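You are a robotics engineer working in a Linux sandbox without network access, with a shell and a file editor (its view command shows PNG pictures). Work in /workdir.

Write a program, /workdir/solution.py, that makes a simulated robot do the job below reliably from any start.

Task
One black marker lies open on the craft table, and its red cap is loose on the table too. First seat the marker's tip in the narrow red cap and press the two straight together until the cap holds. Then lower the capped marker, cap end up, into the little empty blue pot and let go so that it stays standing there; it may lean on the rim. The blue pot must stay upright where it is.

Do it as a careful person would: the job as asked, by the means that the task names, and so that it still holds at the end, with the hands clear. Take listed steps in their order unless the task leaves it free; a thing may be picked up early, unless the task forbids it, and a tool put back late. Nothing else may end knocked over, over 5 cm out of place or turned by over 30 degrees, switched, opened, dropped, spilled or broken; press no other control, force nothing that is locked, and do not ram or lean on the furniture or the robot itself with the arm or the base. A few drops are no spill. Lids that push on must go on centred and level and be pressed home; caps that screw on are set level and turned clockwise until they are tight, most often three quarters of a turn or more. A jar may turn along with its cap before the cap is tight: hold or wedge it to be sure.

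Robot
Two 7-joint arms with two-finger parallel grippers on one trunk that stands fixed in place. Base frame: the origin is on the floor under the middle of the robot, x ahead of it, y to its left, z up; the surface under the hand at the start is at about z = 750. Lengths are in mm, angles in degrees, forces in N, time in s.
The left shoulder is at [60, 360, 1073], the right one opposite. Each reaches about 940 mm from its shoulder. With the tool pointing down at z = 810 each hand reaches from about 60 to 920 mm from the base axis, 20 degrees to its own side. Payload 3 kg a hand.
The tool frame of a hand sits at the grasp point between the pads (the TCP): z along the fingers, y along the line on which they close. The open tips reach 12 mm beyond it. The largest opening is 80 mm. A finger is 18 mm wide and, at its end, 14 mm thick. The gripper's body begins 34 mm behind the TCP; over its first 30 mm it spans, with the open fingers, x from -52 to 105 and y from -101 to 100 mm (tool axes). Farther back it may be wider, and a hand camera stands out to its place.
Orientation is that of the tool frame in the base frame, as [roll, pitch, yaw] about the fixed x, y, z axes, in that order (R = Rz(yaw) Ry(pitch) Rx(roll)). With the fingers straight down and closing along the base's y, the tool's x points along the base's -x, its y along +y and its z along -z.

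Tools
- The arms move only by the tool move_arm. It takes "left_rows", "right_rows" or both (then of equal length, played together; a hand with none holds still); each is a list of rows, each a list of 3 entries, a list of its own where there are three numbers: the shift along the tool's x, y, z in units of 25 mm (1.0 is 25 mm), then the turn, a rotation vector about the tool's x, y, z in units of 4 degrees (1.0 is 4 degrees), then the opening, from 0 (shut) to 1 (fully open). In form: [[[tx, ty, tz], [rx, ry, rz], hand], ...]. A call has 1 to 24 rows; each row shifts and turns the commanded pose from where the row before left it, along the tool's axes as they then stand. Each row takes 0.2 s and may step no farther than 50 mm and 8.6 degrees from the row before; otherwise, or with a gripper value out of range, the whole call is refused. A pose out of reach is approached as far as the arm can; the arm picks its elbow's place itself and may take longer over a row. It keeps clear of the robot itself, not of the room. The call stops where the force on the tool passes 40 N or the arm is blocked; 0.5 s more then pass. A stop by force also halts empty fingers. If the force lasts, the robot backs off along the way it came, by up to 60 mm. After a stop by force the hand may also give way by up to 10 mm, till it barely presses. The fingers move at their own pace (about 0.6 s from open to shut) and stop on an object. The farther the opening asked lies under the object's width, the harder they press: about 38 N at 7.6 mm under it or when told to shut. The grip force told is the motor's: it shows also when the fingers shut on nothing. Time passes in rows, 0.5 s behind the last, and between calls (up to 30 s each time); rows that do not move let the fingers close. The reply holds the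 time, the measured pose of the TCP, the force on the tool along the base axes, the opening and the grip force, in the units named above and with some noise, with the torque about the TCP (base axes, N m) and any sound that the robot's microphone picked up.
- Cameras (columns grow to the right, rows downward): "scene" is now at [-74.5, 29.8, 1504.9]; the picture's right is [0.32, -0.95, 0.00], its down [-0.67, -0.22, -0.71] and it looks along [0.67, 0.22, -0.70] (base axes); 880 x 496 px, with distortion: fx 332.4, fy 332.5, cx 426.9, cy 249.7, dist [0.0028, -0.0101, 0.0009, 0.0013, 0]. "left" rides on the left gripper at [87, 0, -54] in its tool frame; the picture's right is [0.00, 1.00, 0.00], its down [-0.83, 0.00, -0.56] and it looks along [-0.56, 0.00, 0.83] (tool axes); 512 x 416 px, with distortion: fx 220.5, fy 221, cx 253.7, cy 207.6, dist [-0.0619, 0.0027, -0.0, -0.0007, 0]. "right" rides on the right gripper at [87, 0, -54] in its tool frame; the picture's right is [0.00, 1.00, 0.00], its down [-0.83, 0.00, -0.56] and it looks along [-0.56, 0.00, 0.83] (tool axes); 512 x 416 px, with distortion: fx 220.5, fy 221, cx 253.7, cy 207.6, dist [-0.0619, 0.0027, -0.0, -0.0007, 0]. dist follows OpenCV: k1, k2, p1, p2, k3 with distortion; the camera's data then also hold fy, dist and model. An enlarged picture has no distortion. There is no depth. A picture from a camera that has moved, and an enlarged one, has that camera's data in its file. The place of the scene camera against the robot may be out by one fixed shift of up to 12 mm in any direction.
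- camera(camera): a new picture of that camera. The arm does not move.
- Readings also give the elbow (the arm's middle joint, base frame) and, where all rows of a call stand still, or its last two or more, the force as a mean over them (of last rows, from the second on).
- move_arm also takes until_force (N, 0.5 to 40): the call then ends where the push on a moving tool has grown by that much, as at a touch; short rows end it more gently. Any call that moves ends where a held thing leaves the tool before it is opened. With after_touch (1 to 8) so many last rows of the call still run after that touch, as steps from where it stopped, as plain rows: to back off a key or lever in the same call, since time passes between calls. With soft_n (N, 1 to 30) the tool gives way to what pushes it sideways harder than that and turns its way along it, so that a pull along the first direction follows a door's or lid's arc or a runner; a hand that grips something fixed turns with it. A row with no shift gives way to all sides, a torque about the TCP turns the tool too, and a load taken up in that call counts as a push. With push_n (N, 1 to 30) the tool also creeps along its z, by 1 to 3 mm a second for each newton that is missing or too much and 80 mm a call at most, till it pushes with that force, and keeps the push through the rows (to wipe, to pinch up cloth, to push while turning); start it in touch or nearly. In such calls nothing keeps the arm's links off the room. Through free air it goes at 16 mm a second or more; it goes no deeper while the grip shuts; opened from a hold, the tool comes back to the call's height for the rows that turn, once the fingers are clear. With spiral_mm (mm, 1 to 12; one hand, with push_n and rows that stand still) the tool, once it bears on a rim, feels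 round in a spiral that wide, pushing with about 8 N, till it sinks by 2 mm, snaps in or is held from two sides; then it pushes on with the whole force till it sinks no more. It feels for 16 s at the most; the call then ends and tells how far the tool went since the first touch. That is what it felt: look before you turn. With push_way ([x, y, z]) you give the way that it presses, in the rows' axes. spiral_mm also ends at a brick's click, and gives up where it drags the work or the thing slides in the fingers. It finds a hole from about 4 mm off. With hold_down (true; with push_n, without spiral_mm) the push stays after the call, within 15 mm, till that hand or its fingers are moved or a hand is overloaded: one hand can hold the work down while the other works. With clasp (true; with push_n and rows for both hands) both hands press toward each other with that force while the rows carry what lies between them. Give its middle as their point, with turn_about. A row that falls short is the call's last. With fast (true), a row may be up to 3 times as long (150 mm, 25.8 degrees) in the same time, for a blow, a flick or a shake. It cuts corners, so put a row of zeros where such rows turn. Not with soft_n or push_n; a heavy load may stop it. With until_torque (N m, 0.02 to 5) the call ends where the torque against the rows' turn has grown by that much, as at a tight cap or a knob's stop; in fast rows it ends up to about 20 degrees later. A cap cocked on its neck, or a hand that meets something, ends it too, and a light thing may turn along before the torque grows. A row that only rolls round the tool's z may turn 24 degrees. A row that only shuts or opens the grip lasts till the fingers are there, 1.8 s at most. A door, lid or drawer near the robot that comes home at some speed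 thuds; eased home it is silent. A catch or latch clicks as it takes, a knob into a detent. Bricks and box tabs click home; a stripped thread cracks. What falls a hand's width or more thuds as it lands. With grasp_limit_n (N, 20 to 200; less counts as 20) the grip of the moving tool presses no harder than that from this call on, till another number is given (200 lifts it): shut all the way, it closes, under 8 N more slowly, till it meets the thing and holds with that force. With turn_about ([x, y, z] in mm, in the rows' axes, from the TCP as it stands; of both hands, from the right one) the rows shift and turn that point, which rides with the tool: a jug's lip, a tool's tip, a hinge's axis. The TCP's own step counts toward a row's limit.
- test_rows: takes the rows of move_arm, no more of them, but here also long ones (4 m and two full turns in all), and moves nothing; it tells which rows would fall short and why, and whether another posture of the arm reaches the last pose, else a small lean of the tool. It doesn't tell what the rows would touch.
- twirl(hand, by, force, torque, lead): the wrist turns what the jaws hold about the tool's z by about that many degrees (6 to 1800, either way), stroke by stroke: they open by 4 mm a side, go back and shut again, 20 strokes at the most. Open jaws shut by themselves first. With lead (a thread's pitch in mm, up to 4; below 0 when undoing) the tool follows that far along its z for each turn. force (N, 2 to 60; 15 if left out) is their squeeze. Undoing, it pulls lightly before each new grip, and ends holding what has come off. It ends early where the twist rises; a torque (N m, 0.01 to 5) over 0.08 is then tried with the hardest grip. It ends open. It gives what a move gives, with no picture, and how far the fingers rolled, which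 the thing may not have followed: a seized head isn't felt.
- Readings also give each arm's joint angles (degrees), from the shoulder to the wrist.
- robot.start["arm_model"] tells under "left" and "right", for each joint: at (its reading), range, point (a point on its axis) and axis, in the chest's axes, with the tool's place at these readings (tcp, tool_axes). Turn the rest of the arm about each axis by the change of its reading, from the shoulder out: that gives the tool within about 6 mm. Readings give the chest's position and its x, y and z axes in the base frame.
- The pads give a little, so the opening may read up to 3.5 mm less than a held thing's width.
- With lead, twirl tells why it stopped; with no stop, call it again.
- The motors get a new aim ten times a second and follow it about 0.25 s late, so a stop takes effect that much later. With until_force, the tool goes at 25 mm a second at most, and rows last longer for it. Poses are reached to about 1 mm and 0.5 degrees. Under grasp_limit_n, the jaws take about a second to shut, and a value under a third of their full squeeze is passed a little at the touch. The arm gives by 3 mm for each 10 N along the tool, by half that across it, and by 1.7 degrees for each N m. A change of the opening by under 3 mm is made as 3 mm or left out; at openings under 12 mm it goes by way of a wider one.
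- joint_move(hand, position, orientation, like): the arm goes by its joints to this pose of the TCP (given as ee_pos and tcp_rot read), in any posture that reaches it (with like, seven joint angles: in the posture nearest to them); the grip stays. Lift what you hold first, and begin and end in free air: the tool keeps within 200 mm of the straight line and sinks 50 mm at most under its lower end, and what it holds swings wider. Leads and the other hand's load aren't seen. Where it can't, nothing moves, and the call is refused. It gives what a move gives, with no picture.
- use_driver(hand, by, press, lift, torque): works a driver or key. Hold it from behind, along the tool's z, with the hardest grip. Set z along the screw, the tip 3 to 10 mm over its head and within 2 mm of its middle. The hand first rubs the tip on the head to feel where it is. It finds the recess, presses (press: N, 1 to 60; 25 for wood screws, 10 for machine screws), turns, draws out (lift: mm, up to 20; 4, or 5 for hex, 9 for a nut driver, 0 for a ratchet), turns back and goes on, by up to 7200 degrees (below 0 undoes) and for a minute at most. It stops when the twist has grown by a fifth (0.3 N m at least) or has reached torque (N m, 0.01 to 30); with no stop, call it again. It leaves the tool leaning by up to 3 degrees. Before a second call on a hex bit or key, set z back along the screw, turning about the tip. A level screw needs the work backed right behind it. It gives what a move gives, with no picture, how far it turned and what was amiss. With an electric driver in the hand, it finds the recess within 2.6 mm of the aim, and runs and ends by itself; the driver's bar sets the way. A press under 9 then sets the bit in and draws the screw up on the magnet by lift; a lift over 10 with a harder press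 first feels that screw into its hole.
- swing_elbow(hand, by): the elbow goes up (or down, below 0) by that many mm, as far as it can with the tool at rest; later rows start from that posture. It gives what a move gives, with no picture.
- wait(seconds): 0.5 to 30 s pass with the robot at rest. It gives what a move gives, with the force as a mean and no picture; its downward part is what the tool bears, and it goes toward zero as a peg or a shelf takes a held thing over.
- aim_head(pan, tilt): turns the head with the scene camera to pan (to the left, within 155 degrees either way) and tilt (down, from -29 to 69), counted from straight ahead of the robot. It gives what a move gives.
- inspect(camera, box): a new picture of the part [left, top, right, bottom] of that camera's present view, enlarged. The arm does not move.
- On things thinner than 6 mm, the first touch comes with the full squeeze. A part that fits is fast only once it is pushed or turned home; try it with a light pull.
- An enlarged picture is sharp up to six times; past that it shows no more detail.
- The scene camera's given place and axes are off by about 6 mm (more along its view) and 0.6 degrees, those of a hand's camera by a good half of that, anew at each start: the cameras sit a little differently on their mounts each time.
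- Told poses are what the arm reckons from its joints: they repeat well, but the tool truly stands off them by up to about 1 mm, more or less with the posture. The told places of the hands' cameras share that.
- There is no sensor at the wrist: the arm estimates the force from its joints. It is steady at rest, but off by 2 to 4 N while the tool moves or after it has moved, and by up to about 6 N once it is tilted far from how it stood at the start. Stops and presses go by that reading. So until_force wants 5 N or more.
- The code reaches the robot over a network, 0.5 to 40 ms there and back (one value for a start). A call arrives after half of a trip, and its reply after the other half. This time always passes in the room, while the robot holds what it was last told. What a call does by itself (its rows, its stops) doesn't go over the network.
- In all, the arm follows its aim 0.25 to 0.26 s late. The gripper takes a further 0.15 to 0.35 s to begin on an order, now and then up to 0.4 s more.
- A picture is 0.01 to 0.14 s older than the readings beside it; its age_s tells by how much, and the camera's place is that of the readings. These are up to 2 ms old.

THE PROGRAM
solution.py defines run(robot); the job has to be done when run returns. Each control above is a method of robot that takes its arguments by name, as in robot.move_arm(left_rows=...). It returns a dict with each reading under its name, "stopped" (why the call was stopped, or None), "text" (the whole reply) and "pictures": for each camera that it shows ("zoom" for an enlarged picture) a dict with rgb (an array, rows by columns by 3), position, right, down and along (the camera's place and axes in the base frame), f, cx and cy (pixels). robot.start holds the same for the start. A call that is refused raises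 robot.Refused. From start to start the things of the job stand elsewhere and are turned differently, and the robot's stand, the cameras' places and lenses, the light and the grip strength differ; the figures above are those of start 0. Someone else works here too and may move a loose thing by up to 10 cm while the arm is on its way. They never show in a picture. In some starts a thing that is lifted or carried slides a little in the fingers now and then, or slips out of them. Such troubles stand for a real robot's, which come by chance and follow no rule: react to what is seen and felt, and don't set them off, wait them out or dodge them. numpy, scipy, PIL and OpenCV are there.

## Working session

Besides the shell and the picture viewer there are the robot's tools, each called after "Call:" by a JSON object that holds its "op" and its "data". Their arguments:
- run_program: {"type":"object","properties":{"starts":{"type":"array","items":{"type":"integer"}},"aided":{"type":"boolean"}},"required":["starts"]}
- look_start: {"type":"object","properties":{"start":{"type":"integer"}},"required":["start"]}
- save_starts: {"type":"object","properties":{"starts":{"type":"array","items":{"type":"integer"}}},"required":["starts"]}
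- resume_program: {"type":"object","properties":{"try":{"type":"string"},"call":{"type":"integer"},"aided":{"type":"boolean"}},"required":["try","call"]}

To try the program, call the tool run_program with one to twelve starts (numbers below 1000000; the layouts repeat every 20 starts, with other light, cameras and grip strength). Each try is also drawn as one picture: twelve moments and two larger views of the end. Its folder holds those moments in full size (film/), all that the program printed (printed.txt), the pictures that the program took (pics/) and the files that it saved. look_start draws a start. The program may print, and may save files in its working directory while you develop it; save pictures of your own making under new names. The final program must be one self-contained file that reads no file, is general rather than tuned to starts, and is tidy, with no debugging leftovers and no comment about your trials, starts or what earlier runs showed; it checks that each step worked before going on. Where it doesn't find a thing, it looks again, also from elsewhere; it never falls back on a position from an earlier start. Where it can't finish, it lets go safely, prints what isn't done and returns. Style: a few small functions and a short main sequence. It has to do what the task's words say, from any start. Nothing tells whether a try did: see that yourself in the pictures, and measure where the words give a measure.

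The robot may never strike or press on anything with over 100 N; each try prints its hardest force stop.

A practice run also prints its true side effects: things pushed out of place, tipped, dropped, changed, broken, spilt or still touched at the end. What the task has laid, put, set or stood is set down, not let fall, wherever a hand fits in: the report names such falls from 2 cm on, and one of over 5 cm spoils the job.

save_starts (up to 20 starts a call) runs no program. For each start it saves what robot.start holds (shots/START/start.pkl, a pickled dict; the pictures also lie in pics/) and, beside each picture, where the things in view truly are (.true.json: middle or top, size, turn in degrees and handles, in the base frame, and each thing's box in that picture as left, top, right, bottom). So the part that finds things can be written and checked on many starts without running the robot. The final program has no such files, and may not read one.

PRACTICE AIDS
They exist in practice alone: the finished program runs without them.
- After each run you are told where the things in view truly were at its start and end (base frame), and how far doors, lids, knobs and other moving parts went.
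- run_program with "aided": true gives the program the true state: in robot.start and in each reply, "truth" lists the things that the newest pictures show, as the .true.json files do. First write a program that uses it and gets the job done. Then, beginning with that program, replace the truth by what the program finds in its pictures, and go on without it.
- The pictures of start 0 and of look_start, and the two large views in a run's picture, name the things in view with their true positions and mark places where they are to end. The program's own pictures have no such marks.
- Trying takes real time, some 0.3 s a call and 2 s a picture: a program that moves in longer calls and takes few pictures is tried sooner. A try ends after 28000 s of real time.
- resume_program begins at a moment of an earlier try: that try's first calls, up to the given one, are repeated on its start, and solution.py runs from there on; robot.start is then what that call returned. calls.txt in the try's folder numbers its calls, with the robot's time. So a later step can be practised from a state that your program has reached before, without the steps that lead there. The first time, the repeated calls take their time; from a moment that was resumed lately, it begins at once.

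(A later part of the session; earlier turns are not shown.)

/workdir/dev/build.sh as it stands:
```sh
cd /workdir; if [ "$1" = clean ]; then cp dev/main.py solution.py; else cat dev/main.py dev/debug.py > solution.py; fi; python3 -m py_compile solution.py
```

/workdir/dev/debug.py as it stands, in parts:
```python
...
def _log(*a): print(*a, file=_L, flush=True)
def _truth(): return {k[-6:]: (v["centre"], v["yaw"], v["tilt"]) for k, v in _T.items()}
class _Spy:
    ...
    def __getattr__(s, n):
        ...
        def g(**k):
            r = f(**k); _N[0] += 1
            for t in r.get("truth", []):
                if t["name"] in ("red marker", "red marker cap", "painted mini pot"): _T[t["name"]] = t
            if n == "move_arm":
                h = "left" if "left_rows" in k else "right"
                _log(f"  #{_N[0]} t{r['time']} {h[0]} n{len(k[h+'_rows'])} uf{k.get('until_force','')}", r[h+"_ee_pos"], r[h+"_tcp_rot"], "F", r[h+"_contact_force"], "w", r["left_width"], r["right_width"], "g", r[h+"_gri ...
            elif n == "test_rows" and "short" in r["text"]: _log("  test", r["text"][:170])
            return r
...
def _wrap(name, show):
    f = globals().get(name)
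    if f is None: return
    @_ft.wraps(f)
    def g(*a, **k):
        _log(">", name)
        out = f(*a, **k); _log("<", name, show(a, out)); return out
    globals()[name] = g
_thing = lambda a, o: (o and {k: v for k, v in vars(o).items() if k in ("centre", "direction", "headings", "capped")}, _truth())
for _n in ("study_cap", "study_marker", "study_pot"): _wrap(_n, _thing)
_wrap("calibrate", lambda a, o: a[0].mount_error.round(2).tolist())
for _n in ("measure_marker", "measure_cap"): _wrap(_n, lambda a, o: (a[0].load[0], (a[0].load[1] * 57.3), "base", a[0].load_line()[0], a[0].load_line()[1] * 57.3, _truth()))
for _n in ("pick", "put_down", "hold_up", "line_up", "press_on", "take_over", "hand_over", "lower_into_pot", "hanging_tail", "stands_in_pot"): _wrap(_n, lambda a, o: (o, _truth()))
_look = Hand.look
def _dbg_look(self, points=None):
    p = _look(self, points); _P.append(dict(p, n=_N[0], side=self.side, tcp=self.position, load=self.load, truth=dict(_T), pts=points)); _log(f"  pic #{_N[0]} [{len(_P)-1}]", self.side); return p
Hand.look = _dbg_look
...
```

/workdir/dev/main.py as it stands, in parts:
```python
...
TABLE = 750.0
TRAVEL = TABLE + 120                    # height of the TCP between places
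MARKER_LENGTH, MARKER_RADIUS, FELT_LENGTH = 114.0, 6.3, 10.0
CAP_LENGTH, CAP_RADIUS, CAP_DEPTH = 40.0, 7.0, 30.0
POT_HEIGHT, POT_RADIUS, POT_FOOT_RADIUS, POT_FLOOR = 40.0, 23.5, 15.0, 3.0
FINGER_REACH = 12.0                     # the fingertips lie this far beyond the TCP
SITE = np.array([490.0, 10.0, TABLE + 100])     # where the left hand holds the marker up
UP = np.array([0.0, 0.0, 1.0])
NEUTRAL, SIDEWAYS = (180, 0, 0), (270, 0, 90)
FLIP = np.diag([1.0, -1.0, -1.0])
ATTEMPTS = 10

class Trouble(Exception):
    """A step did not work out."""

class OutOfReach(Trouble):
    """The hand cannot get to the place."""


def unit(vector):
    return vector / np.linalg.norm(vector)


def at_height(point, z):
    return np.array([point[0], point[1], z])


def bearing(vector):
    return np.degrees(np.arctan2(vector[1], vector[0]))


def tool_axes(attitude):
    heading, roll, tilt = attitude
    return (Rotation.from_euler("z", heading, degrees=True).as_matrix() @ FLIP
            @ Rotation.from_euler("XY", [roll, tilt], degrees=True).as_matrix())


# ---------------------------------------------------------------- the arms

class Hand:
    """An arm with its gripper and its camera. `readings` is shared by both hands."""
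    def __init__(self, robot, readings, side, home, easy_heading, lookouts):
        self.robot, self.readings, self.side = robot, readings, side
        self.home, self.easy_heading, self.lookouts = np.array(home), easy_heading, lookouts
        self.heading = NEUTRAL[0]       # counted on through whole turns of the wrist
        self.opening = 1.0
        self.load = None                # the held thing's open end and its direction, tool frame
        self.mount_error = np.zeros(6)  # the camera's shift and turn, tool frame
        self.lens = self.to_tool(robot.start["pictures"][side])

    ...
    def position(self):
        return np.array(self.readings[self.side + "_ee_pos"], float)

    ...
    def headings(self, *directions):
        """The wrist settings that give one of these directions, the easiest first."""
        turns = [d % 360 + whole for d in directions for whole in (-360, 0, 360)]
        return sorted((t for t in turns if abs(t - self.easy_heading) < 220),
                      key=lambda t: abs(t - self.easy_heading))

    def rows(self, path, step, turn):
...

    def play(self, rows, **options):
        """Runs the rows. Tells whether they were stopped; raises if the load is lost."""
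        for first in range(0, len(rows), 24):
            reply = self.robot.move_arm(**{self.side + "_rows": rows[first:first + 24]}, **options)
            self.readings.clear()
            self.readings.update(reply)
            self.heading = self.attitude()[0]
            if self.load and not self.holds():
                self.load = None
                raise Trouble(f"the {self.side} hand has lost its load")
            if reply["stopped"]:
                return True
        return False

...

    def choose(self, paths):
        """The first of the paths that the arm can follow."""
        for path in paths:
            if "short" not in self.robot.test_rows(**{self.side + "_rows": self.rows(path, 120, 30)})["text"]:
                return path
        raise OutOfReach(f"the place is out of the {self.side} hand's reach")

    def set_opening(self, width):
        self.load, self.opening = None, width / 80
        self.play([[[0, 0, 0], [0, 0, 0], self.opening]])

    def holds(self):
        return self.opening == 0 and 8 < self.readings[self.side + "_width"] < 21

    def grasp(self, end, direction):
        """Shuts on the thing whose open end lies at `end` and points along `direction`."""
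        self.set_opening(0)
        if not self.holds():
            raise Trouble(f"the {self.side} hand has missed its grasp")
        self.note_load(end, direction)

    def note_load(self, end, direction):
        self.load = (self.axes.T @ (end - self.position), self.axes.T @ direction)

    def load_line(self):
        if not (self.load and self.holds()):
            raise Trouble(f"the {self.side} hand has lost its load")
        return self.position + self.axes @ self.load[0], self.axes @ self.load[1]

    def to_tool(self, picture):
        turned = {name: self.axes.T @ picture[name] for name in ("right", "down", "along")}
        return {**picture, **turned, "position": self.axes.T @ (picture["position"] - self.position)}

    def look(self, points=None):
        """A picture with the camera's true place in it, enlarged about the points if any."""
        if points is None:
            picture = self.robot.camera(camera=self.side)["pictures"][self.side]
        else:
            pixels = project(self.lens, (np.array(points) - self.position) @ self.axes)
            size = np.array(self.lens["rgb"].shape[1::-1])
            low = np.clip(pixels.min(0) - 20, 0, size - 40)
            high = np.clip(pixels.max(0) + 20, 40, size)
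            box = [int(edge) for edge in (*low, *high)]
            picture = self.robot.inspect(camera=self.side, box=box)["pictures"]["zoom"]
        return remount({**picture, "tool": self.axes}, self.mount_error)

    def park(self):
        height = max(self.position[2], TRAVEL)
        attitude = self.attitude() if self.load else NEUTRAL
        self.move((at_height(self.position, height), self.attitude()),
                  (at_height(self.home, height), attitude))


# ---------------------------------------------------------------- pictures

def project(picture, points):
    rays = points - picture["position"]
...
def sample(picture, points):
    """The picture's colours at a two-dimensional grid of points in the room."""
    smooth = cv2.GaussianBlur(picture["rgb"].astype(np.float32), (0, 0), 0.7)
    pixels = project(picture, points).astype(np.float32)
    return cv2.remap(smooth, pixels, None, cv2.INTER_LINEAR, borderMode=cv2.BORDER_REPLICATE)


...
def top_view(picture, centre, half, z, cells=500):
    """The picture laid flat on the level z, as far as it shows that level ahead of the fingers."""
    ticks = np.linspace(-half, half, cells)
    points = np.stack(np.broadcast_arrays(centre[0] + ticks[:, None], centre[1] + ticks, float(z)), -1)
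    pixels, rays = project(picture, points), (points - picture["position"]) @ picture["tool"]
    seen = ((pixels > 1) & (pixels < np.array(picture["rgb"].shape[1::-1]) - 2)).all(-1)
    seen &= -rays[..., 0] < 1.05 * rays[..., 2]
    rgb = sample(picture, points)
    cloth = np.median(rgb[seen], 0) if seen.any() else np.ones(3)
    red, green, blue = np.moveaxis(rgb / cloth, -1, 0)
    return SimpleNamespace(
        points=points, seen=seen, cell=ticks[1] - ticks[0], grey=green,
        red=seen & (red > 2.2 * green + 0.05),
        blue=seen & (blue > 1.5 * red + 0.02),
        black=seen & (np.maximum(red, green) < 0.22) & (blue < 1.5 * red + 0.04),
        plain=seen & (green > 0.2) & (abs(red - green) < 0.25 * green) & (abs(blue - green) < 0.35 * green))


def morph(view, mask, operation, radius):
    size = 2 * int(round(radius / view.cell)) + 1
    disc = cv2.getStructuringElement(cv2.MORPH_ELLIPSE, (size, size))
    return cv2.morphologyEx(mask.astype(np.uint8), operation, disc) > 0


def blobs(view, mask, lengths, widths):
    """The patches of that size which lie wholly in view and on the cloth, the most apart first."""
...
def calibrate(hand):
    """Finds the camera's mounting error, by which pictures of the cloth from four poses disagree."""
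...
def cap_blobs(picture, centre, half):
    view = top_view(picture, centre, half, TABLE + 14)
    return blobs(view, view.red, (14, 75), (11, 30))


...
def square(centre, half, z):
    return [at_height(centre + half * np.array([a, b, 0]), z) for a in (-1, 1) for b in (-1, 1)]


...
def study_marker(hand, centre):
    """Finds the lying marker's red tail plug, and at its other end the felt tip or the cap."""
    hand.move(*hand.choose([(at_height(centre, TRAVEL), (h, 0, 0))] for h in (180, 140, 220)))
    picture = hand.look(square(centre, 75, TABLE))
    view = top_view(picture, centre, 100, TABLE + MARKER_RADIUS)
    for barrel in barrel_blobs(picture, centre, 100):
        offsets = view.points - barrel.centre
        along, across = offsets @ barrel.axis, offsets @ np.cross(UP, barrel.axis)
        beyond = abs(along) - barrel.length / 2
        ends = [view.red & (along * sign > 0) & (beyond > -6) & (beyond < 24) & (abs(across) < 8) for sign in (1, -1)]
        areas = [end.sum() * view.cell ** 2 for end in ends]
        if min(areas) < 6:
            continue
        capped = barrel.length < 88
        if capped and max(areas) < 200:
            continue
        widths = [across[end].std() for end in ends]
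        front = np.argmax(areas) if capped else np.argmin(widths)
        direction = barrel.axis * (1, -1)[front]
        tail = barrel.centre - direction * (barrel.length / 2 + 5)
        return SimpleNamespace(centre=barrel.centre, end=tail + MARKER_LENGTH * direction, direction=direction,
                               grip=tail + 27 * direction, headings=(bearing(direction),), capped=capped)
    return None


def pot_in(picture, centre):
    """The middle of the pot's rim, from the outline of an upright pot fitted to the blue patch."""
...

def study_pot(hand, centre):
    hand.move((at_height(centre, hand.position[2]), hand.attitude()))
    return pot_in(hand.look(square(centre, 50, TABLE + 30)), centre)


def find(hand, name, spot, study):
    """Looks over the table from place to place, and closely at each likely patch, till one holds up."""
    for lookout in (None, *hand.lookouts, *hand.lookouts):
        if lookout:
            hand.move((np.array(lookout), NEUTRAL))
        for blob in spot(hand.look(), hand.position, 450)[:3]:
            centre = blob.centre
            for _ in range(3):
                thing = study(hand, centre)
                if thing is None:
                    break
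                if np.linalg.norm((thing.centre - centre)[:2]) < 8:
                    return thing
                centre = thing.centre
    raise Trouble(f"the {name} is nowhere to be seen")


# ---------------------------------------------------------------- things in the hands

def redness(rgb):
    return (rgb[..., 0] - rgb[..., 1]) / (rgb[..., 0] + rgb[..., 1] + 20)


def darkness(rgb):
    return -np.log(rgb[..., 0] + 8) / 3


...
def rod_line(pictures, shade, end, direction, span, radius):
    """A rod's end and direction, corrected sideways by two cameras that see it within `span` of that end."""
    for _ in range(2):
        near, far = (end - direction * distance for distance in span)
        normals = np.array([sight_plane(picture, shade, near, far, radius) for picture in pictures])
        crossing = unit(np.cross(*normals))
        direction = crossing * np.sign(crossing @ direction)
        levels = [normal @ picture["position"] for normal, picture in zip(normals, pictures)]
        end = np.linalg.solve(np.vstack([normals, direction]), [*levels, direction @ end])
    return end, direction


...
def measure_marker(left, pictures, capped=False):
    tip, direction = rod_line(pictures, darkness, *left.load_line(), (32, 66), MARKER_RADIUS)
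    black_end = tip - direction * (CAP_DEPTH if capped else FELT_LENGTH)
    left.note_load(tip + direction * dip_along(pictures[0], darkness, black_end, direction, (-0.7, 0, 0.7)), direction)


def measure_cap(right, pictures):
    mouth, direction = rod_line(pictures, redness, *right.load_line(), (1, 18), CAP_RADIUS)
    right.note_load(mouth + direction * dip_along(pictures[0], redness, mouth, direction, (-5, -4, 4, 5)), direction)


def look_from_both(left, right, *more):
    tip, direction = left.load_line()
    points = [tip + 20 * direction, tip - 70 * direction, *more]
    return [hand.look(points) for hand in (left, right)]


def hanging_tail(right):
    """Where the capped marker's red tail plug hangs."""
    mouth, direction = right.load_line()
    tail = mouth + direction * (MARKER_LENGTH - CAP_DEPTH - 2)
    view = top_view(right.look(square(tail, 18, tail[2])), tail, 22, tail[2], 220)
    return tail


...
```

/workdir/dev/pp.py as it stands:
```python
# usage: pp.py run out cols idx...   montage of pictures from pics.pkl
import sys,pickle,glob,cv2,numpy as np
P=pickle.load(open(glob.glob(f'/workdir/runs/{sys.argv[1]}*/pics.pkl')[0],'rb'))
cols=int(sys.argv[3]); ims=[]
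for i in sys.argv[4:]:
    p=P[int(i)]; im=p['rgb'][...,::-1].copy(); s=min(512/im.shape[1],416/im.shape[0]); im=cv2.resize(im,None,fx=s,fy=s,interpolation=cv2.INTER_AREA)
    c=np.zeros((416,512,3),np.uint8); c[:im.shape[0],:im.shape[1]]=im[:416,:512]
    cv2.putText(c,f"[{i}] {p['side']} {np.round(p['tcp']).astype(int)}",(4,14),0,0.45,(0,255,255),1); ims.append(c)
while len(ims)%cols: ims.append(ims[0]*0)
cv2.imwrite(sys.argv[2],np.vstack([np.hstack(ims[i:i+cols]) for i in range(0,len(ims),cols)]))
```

View /tmp/m.png

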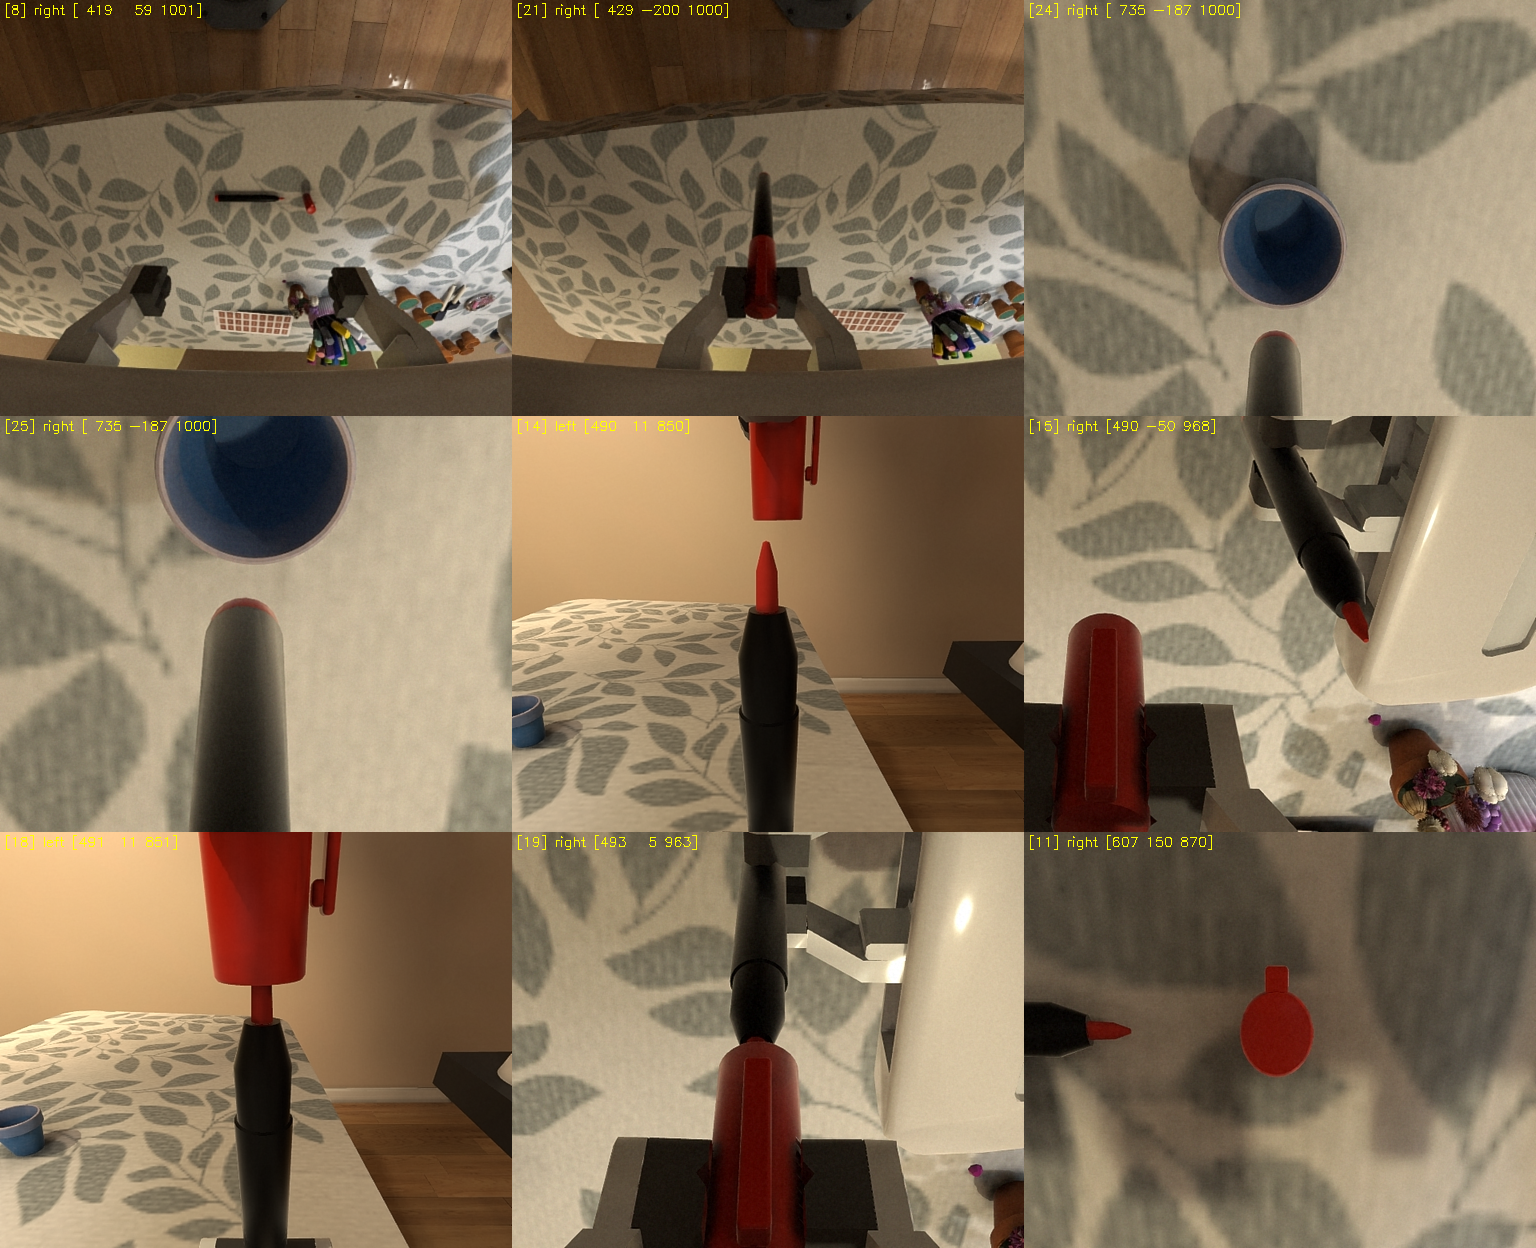

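```bash
cd /workdir
python3 - <<'E'
import json,glob
for s in range(20):
    T={}
    for f in glob.glob(f'/workdir/shots/{s}/**/*.true.json',recursive=True):
        d=json.load(open(f)); d=d if isinstance(d,list) else d.get('things',d)
        for t in d: T[t['name']]=t.get('centre') or t.get('middle')
    print(s,T.get('red marker'),T.get('painted mini pot'),T.get('label sheet'),T.get('dried flower pot'))
E
cat > /tmp/t.py <<'E'
import sys,pickle; sys.path.insert(0,'/workdir/dev')
from main import *
import main
P=pickle.load(open('/workdir/runs/010_start4/pics.pkl','rb'))
p=P[8]; v=top_view(p,p['tcp'],450,TABLE+14)
print([(b.centre,b.length,b.apart) for b in blobs(v,v.red,(5,100),(3,40))])
n,l,st,c=cv2.connectedComponentsWithStats(v.red.astype(np.uint8)); print(st, v.cell)
E
python3 /tmp/t.py
```

```text
0 [420.0, 7.0, 756.0] [624.0, -182.0, 770.0] None None
1 [470.0, 7.0, 756.0] [503.0, -348.0, 770.0] None None
2 [520.0, 107.0, 756.0] [634.0, -211.0, 770.0] None None
3 [520.0, 107.0, 756.0] [722.0, -227.0, 770.0] None [762.0, 212.0, 770.0]
4 [520.0, 57.0, 756.0] [739.0, -186.0, 770.0] None None
5 [470.0, 107.0, 756.0] [656.0, -245.0, 770.0] None None
6 [520.0, 57.0, 756.0] [680.0, -288.0, 770.0] None None
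7 [420.0, 7.0, 756.0] [494.0, -414.0, 770.0] None None
8 [420.0, 57.0, 756.0] [489.0, -145.0, 770.0] None None
9 [520.0, 57.0, 756.0] [491.0, -238.0, 770.0] None None
10 [520.0, 57.0, 756.0] [597.0, -270.0, 770.0] None None
11 [470.0, 107.0, 756.0] [580.0, -126.0, 770.0] None None
12 [420.0, 57.0, 756.0] [607.0, -198.0, 770.0] None None
13 [470.0, 57.0, 756.0] [701.0, -167.0, 770.0] None None
14 [420.0, 57.0, 756.0] [494.0, -168.0, 770.0] None None
15 [420.0, 107.0, 756.0] [501.0, -251.0, 770.0] None None
16 [520.0, 7.0, 756.0] [655.0, -370.0, 770.0] None None
17 [470.0, 57.0, 756.0] [506.0, -378.0, 770.0] None None
18 [420.0, 57.0, 756.0] [568.0, -263.0, 770.0] None None
19 [420.0, 7.0, 756.0] [407.0, -377.0, 770.0] None None
[(array([527.68612665, 153.78983668, 764.        ]), np.float64(33.2049115223275), np.float64(0.9295774647887324)), (array([517.32792916,   6.67059229, 764.        ]), np.float64(8.871634171403853), np.float64(0.8545454545454545))]
[[     0      0    500    500 249892]
 [   297    301     11     18     87]
 [   218    302      5      5     21]] 1.8036072144288369
```

```bash
cd /workdir && python3 - <<'E'
s=open('dev/main.py').read()
def sub(start,end,new):
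    global s
    i=s.index(start); j=s.index(end,i) if end else len(s)
    s=s[:i]+new+s[j:]
def rep(a,b):
    global s
    assert s.count(a)==1,(a,s.count(a))
    s=s.replace(a,b)

rep('''TRAVEL = TABLE + 120                    # height of the TCP between places
''','''TRAVEL = TABLE + 150                    # height of the TCP between places
CARRY = TABLE + 185                     # the same with the marker hanging from the hand
''')
rep('ATTEMPTS = 10','ATTEMPTS = 12')
sub('class OutOfReach(Trouble):','def unit','''class Missed(Trouble):
    """A thing is not in the hand that should hold it."""


class OutOfReach(Trouble):
    """The hand cannot get to the place, or cannot see the thing from anywhere."""


''')
rep('''        self.load = None                # the held thing's open end and its direction, tool frame
''','''        self.load = None                # the held item, with its open end and direction in the tool frame
''')
sub('    def play(self, rows','    def choose(','''    def call(self, control, **arguments):
        reply = getattr(self.robot, control)(**arguments)
        self.readings.clear()
        self.readings.update(reply)
        return reply

    def play(self, rows, **options):
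        """Runs the rows and tells whether something stopped them."""
        for first in range(0, len(rows), 24):
            stopped = self.call("move_arm", **{self.side + "_rows": rows[first:first + 24]}, **options)["stopped"]
            self.heading = self.attitude()[0]
            if "left the tool" in str(stopped) or (self.load and not self.holds()):
                raise Missed("a thing has slipped out of the fingers")
            if stopped:
                return True
        return False

    def move(self, *path, step=35):
        """Goes through the (position, attitude) pairs in free air and comes to rest."""
        if self.play(self.rows(path, step, 7.5) + [[[0, 0, 0], [0, 0, 0], self.opening]]):
            raise Trouble(f"the {self.side} hand was stopped: {self.readings['stopped']}")
        if np.linalg.norm(self.position - path[-1][0]) > 8:
            raise OutOfReach(f"the {self.side} hand fell short of its goal")

    def shift(self, vector, step=20):
        self.move((self.position + vector, self.attitude()), step=step)

    def feel(self, vector, force):
        """Shifts slowly, till something pushes back with that force. Tells whether it did."""
        step = max(2.0, np.linalg.norm(vector) / 23)
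        return self.play(self.rows([(self.position + vector, self.attitude())], step, 7.5), until_force=force)

''')
sub('    def set_opening(','    def to_tool(','''    def set_opening(self, width):
        self.load, self.opening = None, width / 80
        self.play([[[0, 0, 0], [0, 0, 0], self.opening]])

    def holds(self):
        return self.opening == 0 and 8 < self.readings[self.side + "_width"] < 21

    def grasp(self, item, end, direction):
        """Shuts on the item, whose open end lies at `end` and points along `direction`."""
        self.set_opening(0)
        if not self.holds():
            raise Missed(f"the {self.side} hand has missed the {item.name}")
        self.load = SimpleNamespace(item=item)
        self.note_load(end, direction)

    def note_load(self, end, direction):
        self.load.end, self.load.direction = self.axes.T @ (end - self.position), self.axes.T @ direction

    def load_line(self):
        if not (self.load and self.holds()):
            raise Missed("a thing has slipped out of the fingers")
        return self.position + self.axes @ self.load.end, self.axes @ self.load.direction

    def holds_from_behind(self):
        return bool(self.load) and self.load.direction[2] > 0.5

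''')
rep('picture = self.robot.camera(camera=self.side)["pictures"][self.side]','picture = self.call("camera", camera=self.side)["pictures"][self.side]')
rep('picture = self.robot.inspect(camera=self.side, box=box)["pictures"]["zoom"]','picture = self.call("inspect", camera=self.side, box=box)["pictures"]["zoom"]')
sub('    def park(self):','# ------','''    def park(self):
        """Rises clear of whatever the hand was at, and goes out of the other's way."""
        height = CARRY if self.holds_from_behind() else TRAVEL
        attitude = SIDEWAYS if self.load and self.attitude()[2] > 80 else NEUTRAL
        if np.linalg.norm((self.position - self.home)[:2]) > 10:
            self.move((at_height(self.position, max(self.position[2] + 50, height)), self.attitude()), step=20)
        self.move((at_height(self.home, height), attitude))


''')
rep('return blobs(view, view.red, (14, 75), (11, 30))','return blobs(view, morph(view, view.red, cv2.MORPH_CLOSE, 2), (14, 75), (9, 30))')
rep('''        capped = barrel.length < 88
        if capped''','''        capped = barrel.length < 88
        if capped''')
rep("grip=tail + 27 * direction, headings=(bearing(direction),), capped=capped)","grip=tail + 27 * direction, headings=(bearing(direction),))")
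sub('def study_pot(','# ------','''def study_pot(hand, centre):
    """Looks at the pot from beside its middle, so that a hanging marker does not hide it."""
    hand.move((at_height(centre + [0, 45, 0], CARRY), NEUTRAL))
    return pot_in(hand.look(square(centre, 55, TABLE + 30)), centre)


def guesses(hand, item):
    """Where the item was last, then the likely patches from one lookout after another."""
    if item.place is not None:
        yield item.place
    for lookout in hand.lookouts * 2:
        hand.move((np.array(lookout), NEUTRAL))
        for blob in item.spot(hand.look(), hand.position, 450)[:3]:
            yield blob.centre


def find(hand, item):
    """Looks closely at each guess, till the item shows where it is looked for."""
    for centre in guesses(hand, item):
        for _ in range(3):
            item.place, sighting = None, item.study(hand, centre)
            if sighting is None:
                break
            item.place = sighting.centre
            if np.linalg.norm((sighting.centre - centre)[:2]) < 8:
                return sighting
            centre = sighting.centre
    raise OutOfReach(f"the {item.name} is nowhere to be seen")


''')
rep('''        crossing = unit(np.cross(*normals))
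''','''        crossing = unit(np.cross(*normals))
        if abs(crossing @ direction) < 0.9:
            raise Trouble("the two cameras disagree about a held thing")
''')
sub('def hanging_tail(right):',None,'''def wears_cap(left):
    """Whether the cap sits on the held marker."""
    tip, direction = left.load_line()
    run, across = np.arange(4, 30.0), np.arange(-14, 14.0)
    rgb = sample(left.look(), tip - run[:, None, None] * direction + across[:, None] * left.axes[:, 1])
    return (rgb[..., 0] > 3 * rgb[..., 1] + 10).sum() > 140


def measure_hanging(right):
    """Corrects the lean of the hanging marker by the edge of its red tail plug, where that shows."""
    mouth, direction = right.load_line()
    tail = mouth + direction * (MARKER_LENGTH - CAP_DEPTH)
    view = top_view(right.look(square(tail, 30, tail[2])), tail, 30, tail[2], 200)
    glow = cv2.GaussianBlur(view.glow, (0, 0), 0.8 / view.cell)
    edge = view.points[glow > (1 + glow.max()) / 2]
    if glow.max() > 1.25 and np.ptp(edge, axis=0).max() < 2.5 * MARKER_RADIUS:
        top = mouth - direction * CAP_LENGTH
        direction = unit(edge.mean(0) - 0.5 * MARKER_RADIUS * right.axes[:, 0] - top)
        right.note_load(top + direction * CAP_LENGTH, direction)


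def pot_surrounds_marker(right, pot):
    view = top_view(right.look(square(pot, 40, pot[2])), pot, 40, pot[2], 160)
    return view.blue[np.linalg.norm(view.points - pot, axis=2) < POT_RADIUS - 4].mean() > 0.4


def stands_in_pot(right, pot):
    """Whether the cap shows from two sides at one place, as high as it is when the marker stands in the pot."""
    places = []
    for side in (-45, 45):
        right.move((at_height(pot + [0, side, 0], CARRY + 15), NEUTRAL))
        view = top_view(right.look(), pot, 90, TABLE + 95, 180)
        red = view.points[view.red]
        if len(red) * view.cell ** 2 < 100:
            return False
        places.append(np.median(red, 0))
    return np.linalg.norm(places[0] - places[1]) < 15 and np.linalg.norm((places[0] - pot)[:2]) < 70


# ---------------------------------------------------------------- the steps

def pick(hand, item):
    """Finds the item and takes it from above, with the fingertips just off the table if it lies."""
    seen = find(hand, item)
    path = hand.choose([(at_height(seen.grip, z), (heading, 0, 0)) for z in (TRAVEL, TABLE + 60, TABLE + 15)]
                       for heading in hand.headings(*seen.headings))
    hand.set_opening(34)
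    hand.move(*path[:2])
    hand.move(path[1])
    lies = seen.grip[2] < TABLE + FINGER_REACH
    goal = at_height(seen.grip, TABLE + FINGER_REACH + 5) if lies else seen.grip
    if hand.feel(goal - hand.position, 7):
        raise Missed("something is in the way of the fingers")
    if lies and hand.feel(-13 * UP, 5):
        hand.shift(0.7 * UP)
    hand.grasp(item, seen.end, seen.direction)
    hand.shift((TABLE + 100 - hand.position[2]) * UP)
    item.place = None


def put_down(hand, job):
    """Lowers the load onto a free spot that both hands reach, and lets go."""
    item = hand.load.item
    taken = [other.place for other in (job.marker, job.cap, job.pot) if other.place is not None]
    spot = max((SITE + [0, y, 0] for y in (0, -110, 110, 200)),
               key=lambda spot: min([150, *(np.linalg.norm((spot - place)[:2]) for place in taken)]))
    hangs = job.capped and hand.holds_from_behind()
    attitude = (90, 0, 65) if hangs else (hand.easy_heading, 0, 0)
    hand.move((at_height(spot, CARRY if hangs else TRAVEL), attitude), (spot, attitude))
    hand.feel((TABLE - hand.position[2]) * UP, 5)
    hand.set_opening(34)
    item.place = spot
    hand.park()


def fetch(hand, helper, item, job):
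    """Picks the item up. If the hand cannot get at it, the helper brings it nearer first."""
    try:
        pick(hand, item)
    except OutOfReach:
        hand.park()
        if helper.load:
            put_down(helper, job)
        pick(helper, item)
        put_down(helper, job)
        pick(hand, item)


def hold_up(left):
    """Holds the marker upright, tip up, where the right hand can work on it."""
    if left.attitude()[2] < 80:
        left.move((SITE + [0, 220, 20], NEUTRAL), (SITE + [0, 150, 0], SIDEWAYS))
    left.move((SITE, SIDEWAYS))


def pose_for(hand, grip, end, direction, attitude):
    """The pose, near that attitude, which brings the end and direction of a grip to those given."""
    axes = tool_axes(attitude)
    axes = Rotation.align_vectors([direction], [axes @ grip.direction])[0].as_matrix() @ axes
    turned = hand.attitude(axes)
    turned[0] = attitude[0] + (turned[0] - attitude[0] + 180) % 360 - 180
    return end - axes @ grip.end, turned


def line_up(left, right):
    """Brings the cap over the felt tip, straight in line with the marker."""
    attitude = NEUTRAL if right.holds_from_behind() else (200, 0, -90)
    hold_up(left)
    beside = pose_for(right, right.load, left.load_line()[0] + [0, -55, 0], -UP, attitude)
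    right.move((beside[0] + [0, -60, 0], beside[1]), beside)
    for _ in range(6):
        mouth, cap_direction = right.load_line()
        pictures = look_from_both(left, right, mouth, mouth - 25 * cap_direction)
        measure_marker(left, pictures)
        measure_cap(right, pictures)
        (tip, direction), (mouth, cap_direction) = left.load_line(), right.load_line()
        aside = np.linalg.norm(np.cross(mouth - tip, direction))
        if aside < 1 and np.linalg.norm(np.cross(cap_direction, direction)) < np.radians(2):
            return
        clear, entered = (pose_for(right, right.load, tip + gap * direction, -direction, attitude) for gap in (9, -4))
        if aside > 3:
            right.move((at_height(right.position, clear[0][2]), right.attitude()), clear, step=12)
        right.play(right.rows([entered], 3, 2), until_force=6)
    raise Trouble("the cap does not line up with the marker")


def press_on(left, right):
    """Slides the cap over the tip, then presses harder and harder till it snaps home."""
    def left_to_go():
        (tip, direction), (mouth, _) = left.load_line(), right.load_line()
        return (mouth - tip) @ direction + CAP_DEPTH

    down = -left.load_line()[1]
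    right.feel(down * (left_to_go() + 8), 7)
    if abs(left_to_go()) > 6:
        raise Trouble("the cap does not slide on")
    for force in (21, 27, 33):
        if "snap" not in str(right.readings.get("heard")):
            right.feel(down * (force + 3), force)
    if "snap" not in str(right.readings.get("heard")):
        raise Trouble("the cap does not snap home")


def take_over(left, right, cap, heading):
    """Takes the cap, which sits on the marker in the left hand, by its top."""
    tip = left.load_line()[0]
    right.set_opening(40)
    right.move((at_height(right.position, tip[2] + 60), right.attitude()),
               (tip + [0, -120, 60], NEUTRAL), (tip + 40 * UP, NEUTRAL))
    measure_marker(left, look_from_both(left, right), capped=True)
    tip, direction = left.load_line()
    mouth = tip - CAP_DEPTH * direction
    grip = SimpleNamespace(end=(CAP_LENGTH - 8) * UP, direction=UP)
    above = pose_for(right, grip, mouth + 30 * direction, -direction, (heading, 0, 0))
    right.move(above)
    right.move(above)
    if right.feel(-30 * direction, 7):
        raise Missed("something is in the way of the fingers")
    right.grasp(cap, mouth, -direction)


def cap_marker(left, right, job):
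    """Ends with the cap fast on the marker and the right hand holding it by the top."""
    if not left.load:
        fetch(left, right, job.marker, job)
    if wears_cap(left):
        hold_up(left)
        take_over(left, right, job.cap, 180)
    else:
        job.capped = False
        if not right.load:
            left.park()
            fetch(right, left, job.cap, job)
            right.move((SITE + [0, -110, 80], NEUTRAL))
        line_up(left, right)
    if not job.capped:
        press_on(left, right)
        job.capped = True
    if not right.holds_from_behind():
        take_over(left, right, job.cap, 290)


def hand_over(left, right):
    left.set_opening(45)
    left.shift(-110 * left.axes[:, 2], step=30)
    right.move((at_height(right.position, CARRY), NEUTRAL))
    left.park()


def lower_into_pot(right, job):
    """Lowers the hanging marker till its tail stands on the pot's floor, and lets go."""
    pot = find(right, job.pot).centre
    measure_hanging(right)
    mouth = pot + (10 + MARKER_LENGTH - CAP_DEPTH) * UP
    above = pose_for(right, right.load, mouth, -UP, NEUTRAL)
    right.move((at_height(above[0], CARRY), above[1]), above, step=15)
    if right.feel(-(POT_HEIGHT - POT_FLOOR) * UP, 6) or not pot_surrounds_marker(right, pot):
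        raise Trouble("the marker does not go into the pot")
    if not right.feel(-24 * UP, 5):
        raise Trouble("the marker does not reach the floor of the pot")
    right.set_opening(80)
    right.shift(70 * UP)


def attempt(left, right, job):
    """Does what is left of the job, from wherever things are."""
    if job.pot.place is None:
        find(right, job.pot)
    if job.capped and not (left.load or right.load) and stands_in_pot(right, job.pot.place):
        return
    if not (job.capped and right.holds_from_behind()):
        right.park()
        cap_marker(left, right, job)
    if left.load:
        hand_over(left, right)
    lower_into_pot(right, job)
    if not stands_in_pot(right, job.pot.place):
        raise Missed("the marker does not stand in the pot")


def withdraw(left, right, job, start_afresh):
    """Brings both hands into the clear. To start afresh, they set down what they hold."""
    for hand in (right, left):
        if not hand.holds():
            hand.load = None
    if job.capped and left.load and right.load:
        right.set_opening(40)
    for hand in (right, left):
        hand.park()
    for hand in (right, left):
        if hand.load and start_afresh:
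            put_down(hand, job)


def run(robot):
    readings = dict(robot.start)
    left = Hand(robot, readings, "left", (450, 430, 0), 115,
                ((430, 120, 1000), (520, 250, 1000), (520, -50, 1000), (330, 50, 1050)))
    right = Hand(robot, readings, "right", (480, -240, 0), 235,
                 ((500, -240, 1050), (460, 60, 1000), (620, -300, 1000), (560, 0, 1050), (350, -350, 1000)))
    job = SimpleNamespace(
        marker=SimpleNamespace(name="marker", spot=barrel_blobs, study=study_marker, place=None),
        cap=SimpleNamespace(name="cap", spot=cap_blobs, study=study_cap, place=None),
        pot=SimpleNamespace(name="blue pot", spot=pot_blobs, study=study_pot, place=None),
        capped=False)
    calibrate(left)
    calibrate(right)
    trouble = None
    for _ in range(ATTEMPTS):
        try:
            if trouble:
                withdraw(left, right, job, not isinstance(trouble, Missed))
            attempt(left, right, job)
            print("The capped marker stands in the blue pot.")
            return
        except (Trouble, robot.Refused) as error:
            trouble = error
            print(f"Trouble: {trouble}.")
    withdraw(left, right, job, True)
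    print("Not done: the marker is not in the pot" + ("." if job.capped else " and its cap is not on."))
''')
rep("points=points, seen=seen, cell=ticks[1] - ticks[0], grey=green,","points=points, seen=seen, cell=ticks[1] - ticks[0], grey=green, glow=seen * (red + 0.05) / (green + 0.05),")
open('dev/main.py','w').write(s)

d=open('dev/debug.py').read()
d=d.replace('''                if t["name"] in ("red marker", "red marker cap", "painted mini pot"): _T[t["name"]] = t
''','''                if t["name"] in ("red marker", "red marker cap", "painted mini pot"):
                    o = _T.get(t["name"])
                    if o and o["centre"][2] < 775 and t["centre"][2] < 775 and np.linalg.norm(np.subtract(o["centre"], t["centre"])[:2]) > 3: _log("  !! MOVED", f"#{_N[0]}", t["name"], o["centre"], o["yaw"], "->", t["centre"], t["yaw"])
                    _T[t["name"]] = t
''')
d=d.replace('''for _n in ("measure_marker", "measure_cap"): _wrap(_n, lambda a, o: (a[0].load[0], (a[0].load[1] * 57.3),''','''for _n in ("measure_marker", "measure_cap", "measure_hanging"): _wrap(_n, lambda a, o: (a[0].load.end, (a[0].load.direction * 57.3),''')
d=d.replace('"hanging_tail", "stands_in_pot"','"wears_cap", "pot_surrounds_marker", "stands_in_pot", "withdraw"')
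d=d.replace("load=self.load,","load=self.load and (self.load.end, self.load.direction),")
d=d.replace('''def _truth(): return {k[-6:]: (v["centre"], v["yaw"], v["tilt"]) for k, v in _T.items()}''','''def _truth(): return " ".join(f"{k.split()[-1]}{[int(x) for x in v['centre']]}y{v['yaw']:.0f}t{v['tilt']}" for k, v in _T.items())
_print = print
def print(*a, **k):
    _print(*a, **k)
    if not k: _print("PRINT", *a, file=_L, flush=True)''')
d=d.replace('"direction", "headings", "capped")','"direction")')
open('dev/debug.py','w').write(d)
E
sh dev/build.sh dbg
```

```text
(no output)
```

Call:
{"op": "run_program", "data": {"starts": [0,1,2], "aided": true}}

```text
start 0: the program ran to its end; ended at 2 s after 2 calls; force stops 0; side effects: none; picture: runs/011_start0/film.png
truly, at the start (base frame, mm): red marker middle [420.0, 7.0, 756.0], turned 180.0 degrees; painted mini pot middle [624.0, -182.0, 770.0], turned -142.0 degrees; lemon yellow marker cap middle [680.0, 193.0, 838.0], turned -175.0 degrees; grey marker cap middle [693.0, 164.0, 845.0], turned -116.0 degrees; royal blue marker cap middle [716.0, 186.0, 858.0], turned 3.0 degrees; white marker cap middle [687.0, 219.0, 839.0], turned 165.0 degrees; lilac marker cap middle [720.0, 174.0, 858.0], turned 160.0 degrees; mint marker cap middle [706.0, 148.0, 842.0], turned -126.0 degrees; ivory marker cap middle [728.0, 196.0, 857.0], turned 30.0 degrees; bunny tail middle [654.0, 123.0, 799.0], turned 180.0 degrees; statice sprig middle [641.0, 99.0, 793.0], turned 180.0 degrees; cotton boll middle [648.0, 137.0, 791.0], turned 180.0 degrees; pale pink marker cap middle [712.0, 236.0, 840.0], turned 7.0 degrees; small cotton boll middle [637.0, 109.0, 788.0], turned 180.0 degrees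; straw flower middle [670.0, 104.0, 799.0], turned 180.0 degrees; seed head middle [656.0, 96.0, 794.0], turned 180.0 degrees
truly, at the end (base frame, mm): red marker middle [420.0, 7.0, 756.0], turned 180.0 degrees; painted mini pot middle [624.0, -182.0, 770.0], turned -142.0 degrees; sponge middle [575.0, 690.0, 766.0]; clay-filled pot middle [700.0, 442.0, 770.0], turned 180.0 degrees; clay-filled pot middle [679.0, 367.0, 770.0], turned 30.0 degrees; foam brush middle [707.0, 528.0, 763.0], turned -164.0 degrees; foam brush middle [727.0, 503.0, 765.0], turned -179.0 degrees; foam brush middle [729.0, 515.0, 756.0], turned 161.0 degrees; clay-filled pot middle [753.0, 382.0, 770.0], turned -40.0 degrees; glitter tube middle [744.0, 613.0, 758.0], turned -57.0 degrees; clay-filled pot middle [775.0, 457.0, 771.0], turned -110.0 degrees; white paint jar lid middle [580.0, 820.0, 797.0], turned -90.0 degrees; white marker cap middle [687.0, 219.0, 839.0], turned 165.0 degrees; sequin sachet middle [728.0, 637.0, 760.0], turned 177.0 degrees; steel dish middle [742.0, 620.0, 756.0], turned 180.0 degrees; pale pink marker cap middle [712.0, 236.0, 840.0], turned 7.0 degrees
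_error)
                                       ^^^^^^^^^
  File "solution.py", line 82, in axes
    return Rotation.from_euler("xyz", self.readings[self.side + "_tcp_rot"], degrees=True).as_matrix()
                                      ~~~~~~~~~~~~~^^^^^^^^^^^^^^^^^^^^^^^^
KeyError: 'left_tcp_rot'

start 1: the program ran to its end; ended at 2 s after 2 calls; force stops 0; side effects: none; picture: runs/011_start1/film.png
truly, at the start (base frame, mm): red marker middle [470.0, 7.0, 756.0], turned -180.0 degrees; painted mini pot middle [503.0, -348.0, 770.0], turned 85.0 degrees; royal blue marker cap middle [765.0, 186.0, 858.0], turned 3.0 degrees; lemon yellow marker cap middle [730.0, 193.0, 838.0], turned -175.0 degrees; grey marker cap middle [743.0, 164.0, 845.0], turned -116.0 degrees; lilac marker cap middle [769.0, 174.0, 858.0], turned 160.0 degrees; white marker cap middle [737.0, 219.0, 839.0], turned 165.0 degrees; ivory marker cap middle [778.0, 197.0, 857.0], turned 30.0 degrees; mint marker cap middle [756.0, 148.0, 842.0], turned -126.0 degrees; pale pink marker cap middle [761.0, 236.0, 840.0], turned 7.0 degrees; violet marker cap middle [791.0, 178.0, 849.0], turned -38.0 degrees; salmon marker cap middle [791.0, 161.0, 848.0], turned -87.0 degrees; petrol marker cap middle [783.0, 245.0, 839.0], turned 38.0 degrees; grass green marker cap middle [815.0, 214.0, 857.0], turned 144.0 degrees; lime marker cap middle [813.0, 181.0, 850.0], turned -23.0 degrees; bunny tail middle [704.0, 123.0, 799.0], turned -180.0 degrees
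truly, at the end (base frame, mm): red marker middle [470.0, 7.0, 756.0], turned -180.0 degrees; painted mini pot middle [503.0, -348.0, 770.0], turned 85.0 degrees; sponge middle [625.0, 690.0, 766.0]; clay-filled pot middle [750.0, 442.0, 770.0], turned 180.0 degrees; clay-filled pot middle [728.0, 368.0, 770.0], turned 30.0 degrees; foam brush middle [757.0, 528.0, 763.0], turned -163.0 degrees; stopper middle [772.0, 605.0, 760.0], turned -57.0 degrees; foam brush middle [776.0, 503.0, 765.0], turned -179.0 degrees; white paint jar lid middle [630.0, 820.0, 797.0], turned -90.0 degrees; foam brush middle [779.0, 515.0, 756.0], turned 161.0 degrees; white marker cap middle [737.0, 219.0, 839.0], turned 165.0 degrees; white paint jar middle [630.0, 820.0, 775.0], turned -90.0 degrees; glitter tube middle [794.0, 613.0, 758.0], turned -57.0 degrees; clay-filled pot middle [803.0, 382.0, 770.0], turned -40.0 degrees; pale pink marker cap middle [761.0, 236.0, 840.0], turned 7.0 degrees; sequin sachet middle [778.0, 637.0, 760.0], turned 177.0 degrees
_error)
                                       ^^^^^^^^^
  File "solution.py", line 82, in axes
    return Rotation.from_euler("xyz", self.readings[self.side + "_tcp_rot"], degrees=True).as_matrix()
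                                      ~~~~~~~~~~~~~^^^^^^^^^^^^^^^^^^^^^^^^
KeyError: 'left_tcp_rot'

start 2: the program ran to its end; ended at 2 s after 2 calls; force stops 0; side effects: none; picture: runs/011_start2/film.png
truly, at the start (base frame, mm): red marker middle [520.0, 107.0, 756.0], turned 180.0 degrees; painted mini pot middle [634.0, -211.0, 770.0], turned 152.0 degrees; lemon yellow marker cap middle [780.0, 293.0, 838.0], turned -175.0 degrees; grey marker cap middle [793.0, 264.0, 845.0], turned -116.0 degrees; white marker cap middle [788.0, 319.0, 839.0], turned 165.0 degrees; royal blue marker cap middle [816.0, 286.0, 858.0], turned 3.0 degrees; bunny tail middle [754.0, 223.0, 799.0], turned 180.0 degrees; mint marker cap middle [806.0, 248.0, 842.0], turned -126.0 degrees; statice sprig middle [741.0, 199.0, 793.0], turned 180.0 degrees; lilac marker cap middle [820.0, 273.0, 858.0], turned 160.0 degrees; cotton boll middle [748.0, 237.0, 791.0], turned 180.0 degrees; small cotton boll middle [737.0, 209.0, 788.0], turned 180.0 degrees; straw flower middle [770.0, 204.0, 799.0], turned 180.0 degrees; ivory marker cap middle [828.0, 296.0, 857.0], turned 30.0 degrees; red marker cap middle [518.0, 200.0, 770.0], turned 180.0 degrees; seed head middle [756.0, 196.0, 794.0], turned 180.0 degrees
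truly, at the end (base frame, mm): red marker middle [520.0, 107.0, 756.0], turned 180.0 degrees; painted mini pot middle [634.0, -211.0, 770.0], turned 152.0 degrees; red marker cap middle [518.0, 200.0, 770.0], turned 180.0 degrees; clay-filled pot middle [779.0, 467.0, 770.0], turned 30.0 degrees; white marker cap middle [788.0, 319.0, 839.0], turned 165.0 degrees; clay-filled pot middle [800.0, 542.0, 770.0], turned 180.0 degrees; lemon yellow marker cap middle [780.0, 293.0, 838.0], turned -175.0 degrees; pale pink marker cap middle [812.0, 336.0, 840.0], turned 7.0 degrees; sponge middle [675.0, 790.0, 766.0]; petrol marker cap middle [833.0, 345.0, 839.0], turned 38.0 degrees; grey marker cap middle [793.0, 264.0, 845.0], turned -116.0 degrees; royal blue marker cap middle [816.0, 286.0, 858.0], turned 3.0 degrees; cotton boll middle [748.0, 237.0, 791.0], turned 180.0 degrees
_error)
                                       ^^^^^^^^^
  File "solution.py", line 82, in axes
    return Rotation.from_euler("xyz", self.readings[self.side + "_tcp_rot"], degrees=True).as_matrix()
                                      ~~~~~~~~~~~~~^^^^^^^^^^^^^^^^^^^^^^^^
KeyError: 'left_tcp_rot'
```

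```bash
cd /workdir && cat > dev/ed.py <<'E'
class Ed:
    def __init__(s,p='/workdir/dev/main.py'): s.p=p; s.s=open(p).read()
    def sub(s,start,end,new):
        i=s.s.index(start); j=s.s.index(end,i) if end else len(s.s); s.s=s.s[:i]+new+s.s[j:]
    def rep(s,a,b):
        assert s.s.count(a)==1,(a,s.s.count(a)); s.s=s.s.replace(a,b)
    def save(s): open(s.p,'w').write(s.s)
E
cd dev && python3 - <<'E'
from ed import Ed
e=Ed()
e.sub('    def call(self','    def play(','')
e.rep('''            stopped = self.call("move_arm", **{self.side + "_rows": rows[first:first + 24]}, **options)["stopped"]
            self.heading = self.attitude()[0]
''','''            reply = self.robot.move_arm(**{self.side + "_rows": rows[first:first + 24]}, **options)
            self.readings.clear()
            self.readings.update(reply)
            self.heading, stopped = self.attitude()[0], reply["stopped"]
''')
e.rep('self.call("camera", camera=self.side)','self.robot.camera(camera=self.side)')
e.rep('self.call("inspect", camera=self.side, box=box)','self.robot.inspect(camera=self.side, box=box)')
e.save()
E
sh build.sh dbg
```

```text
(no output)
```

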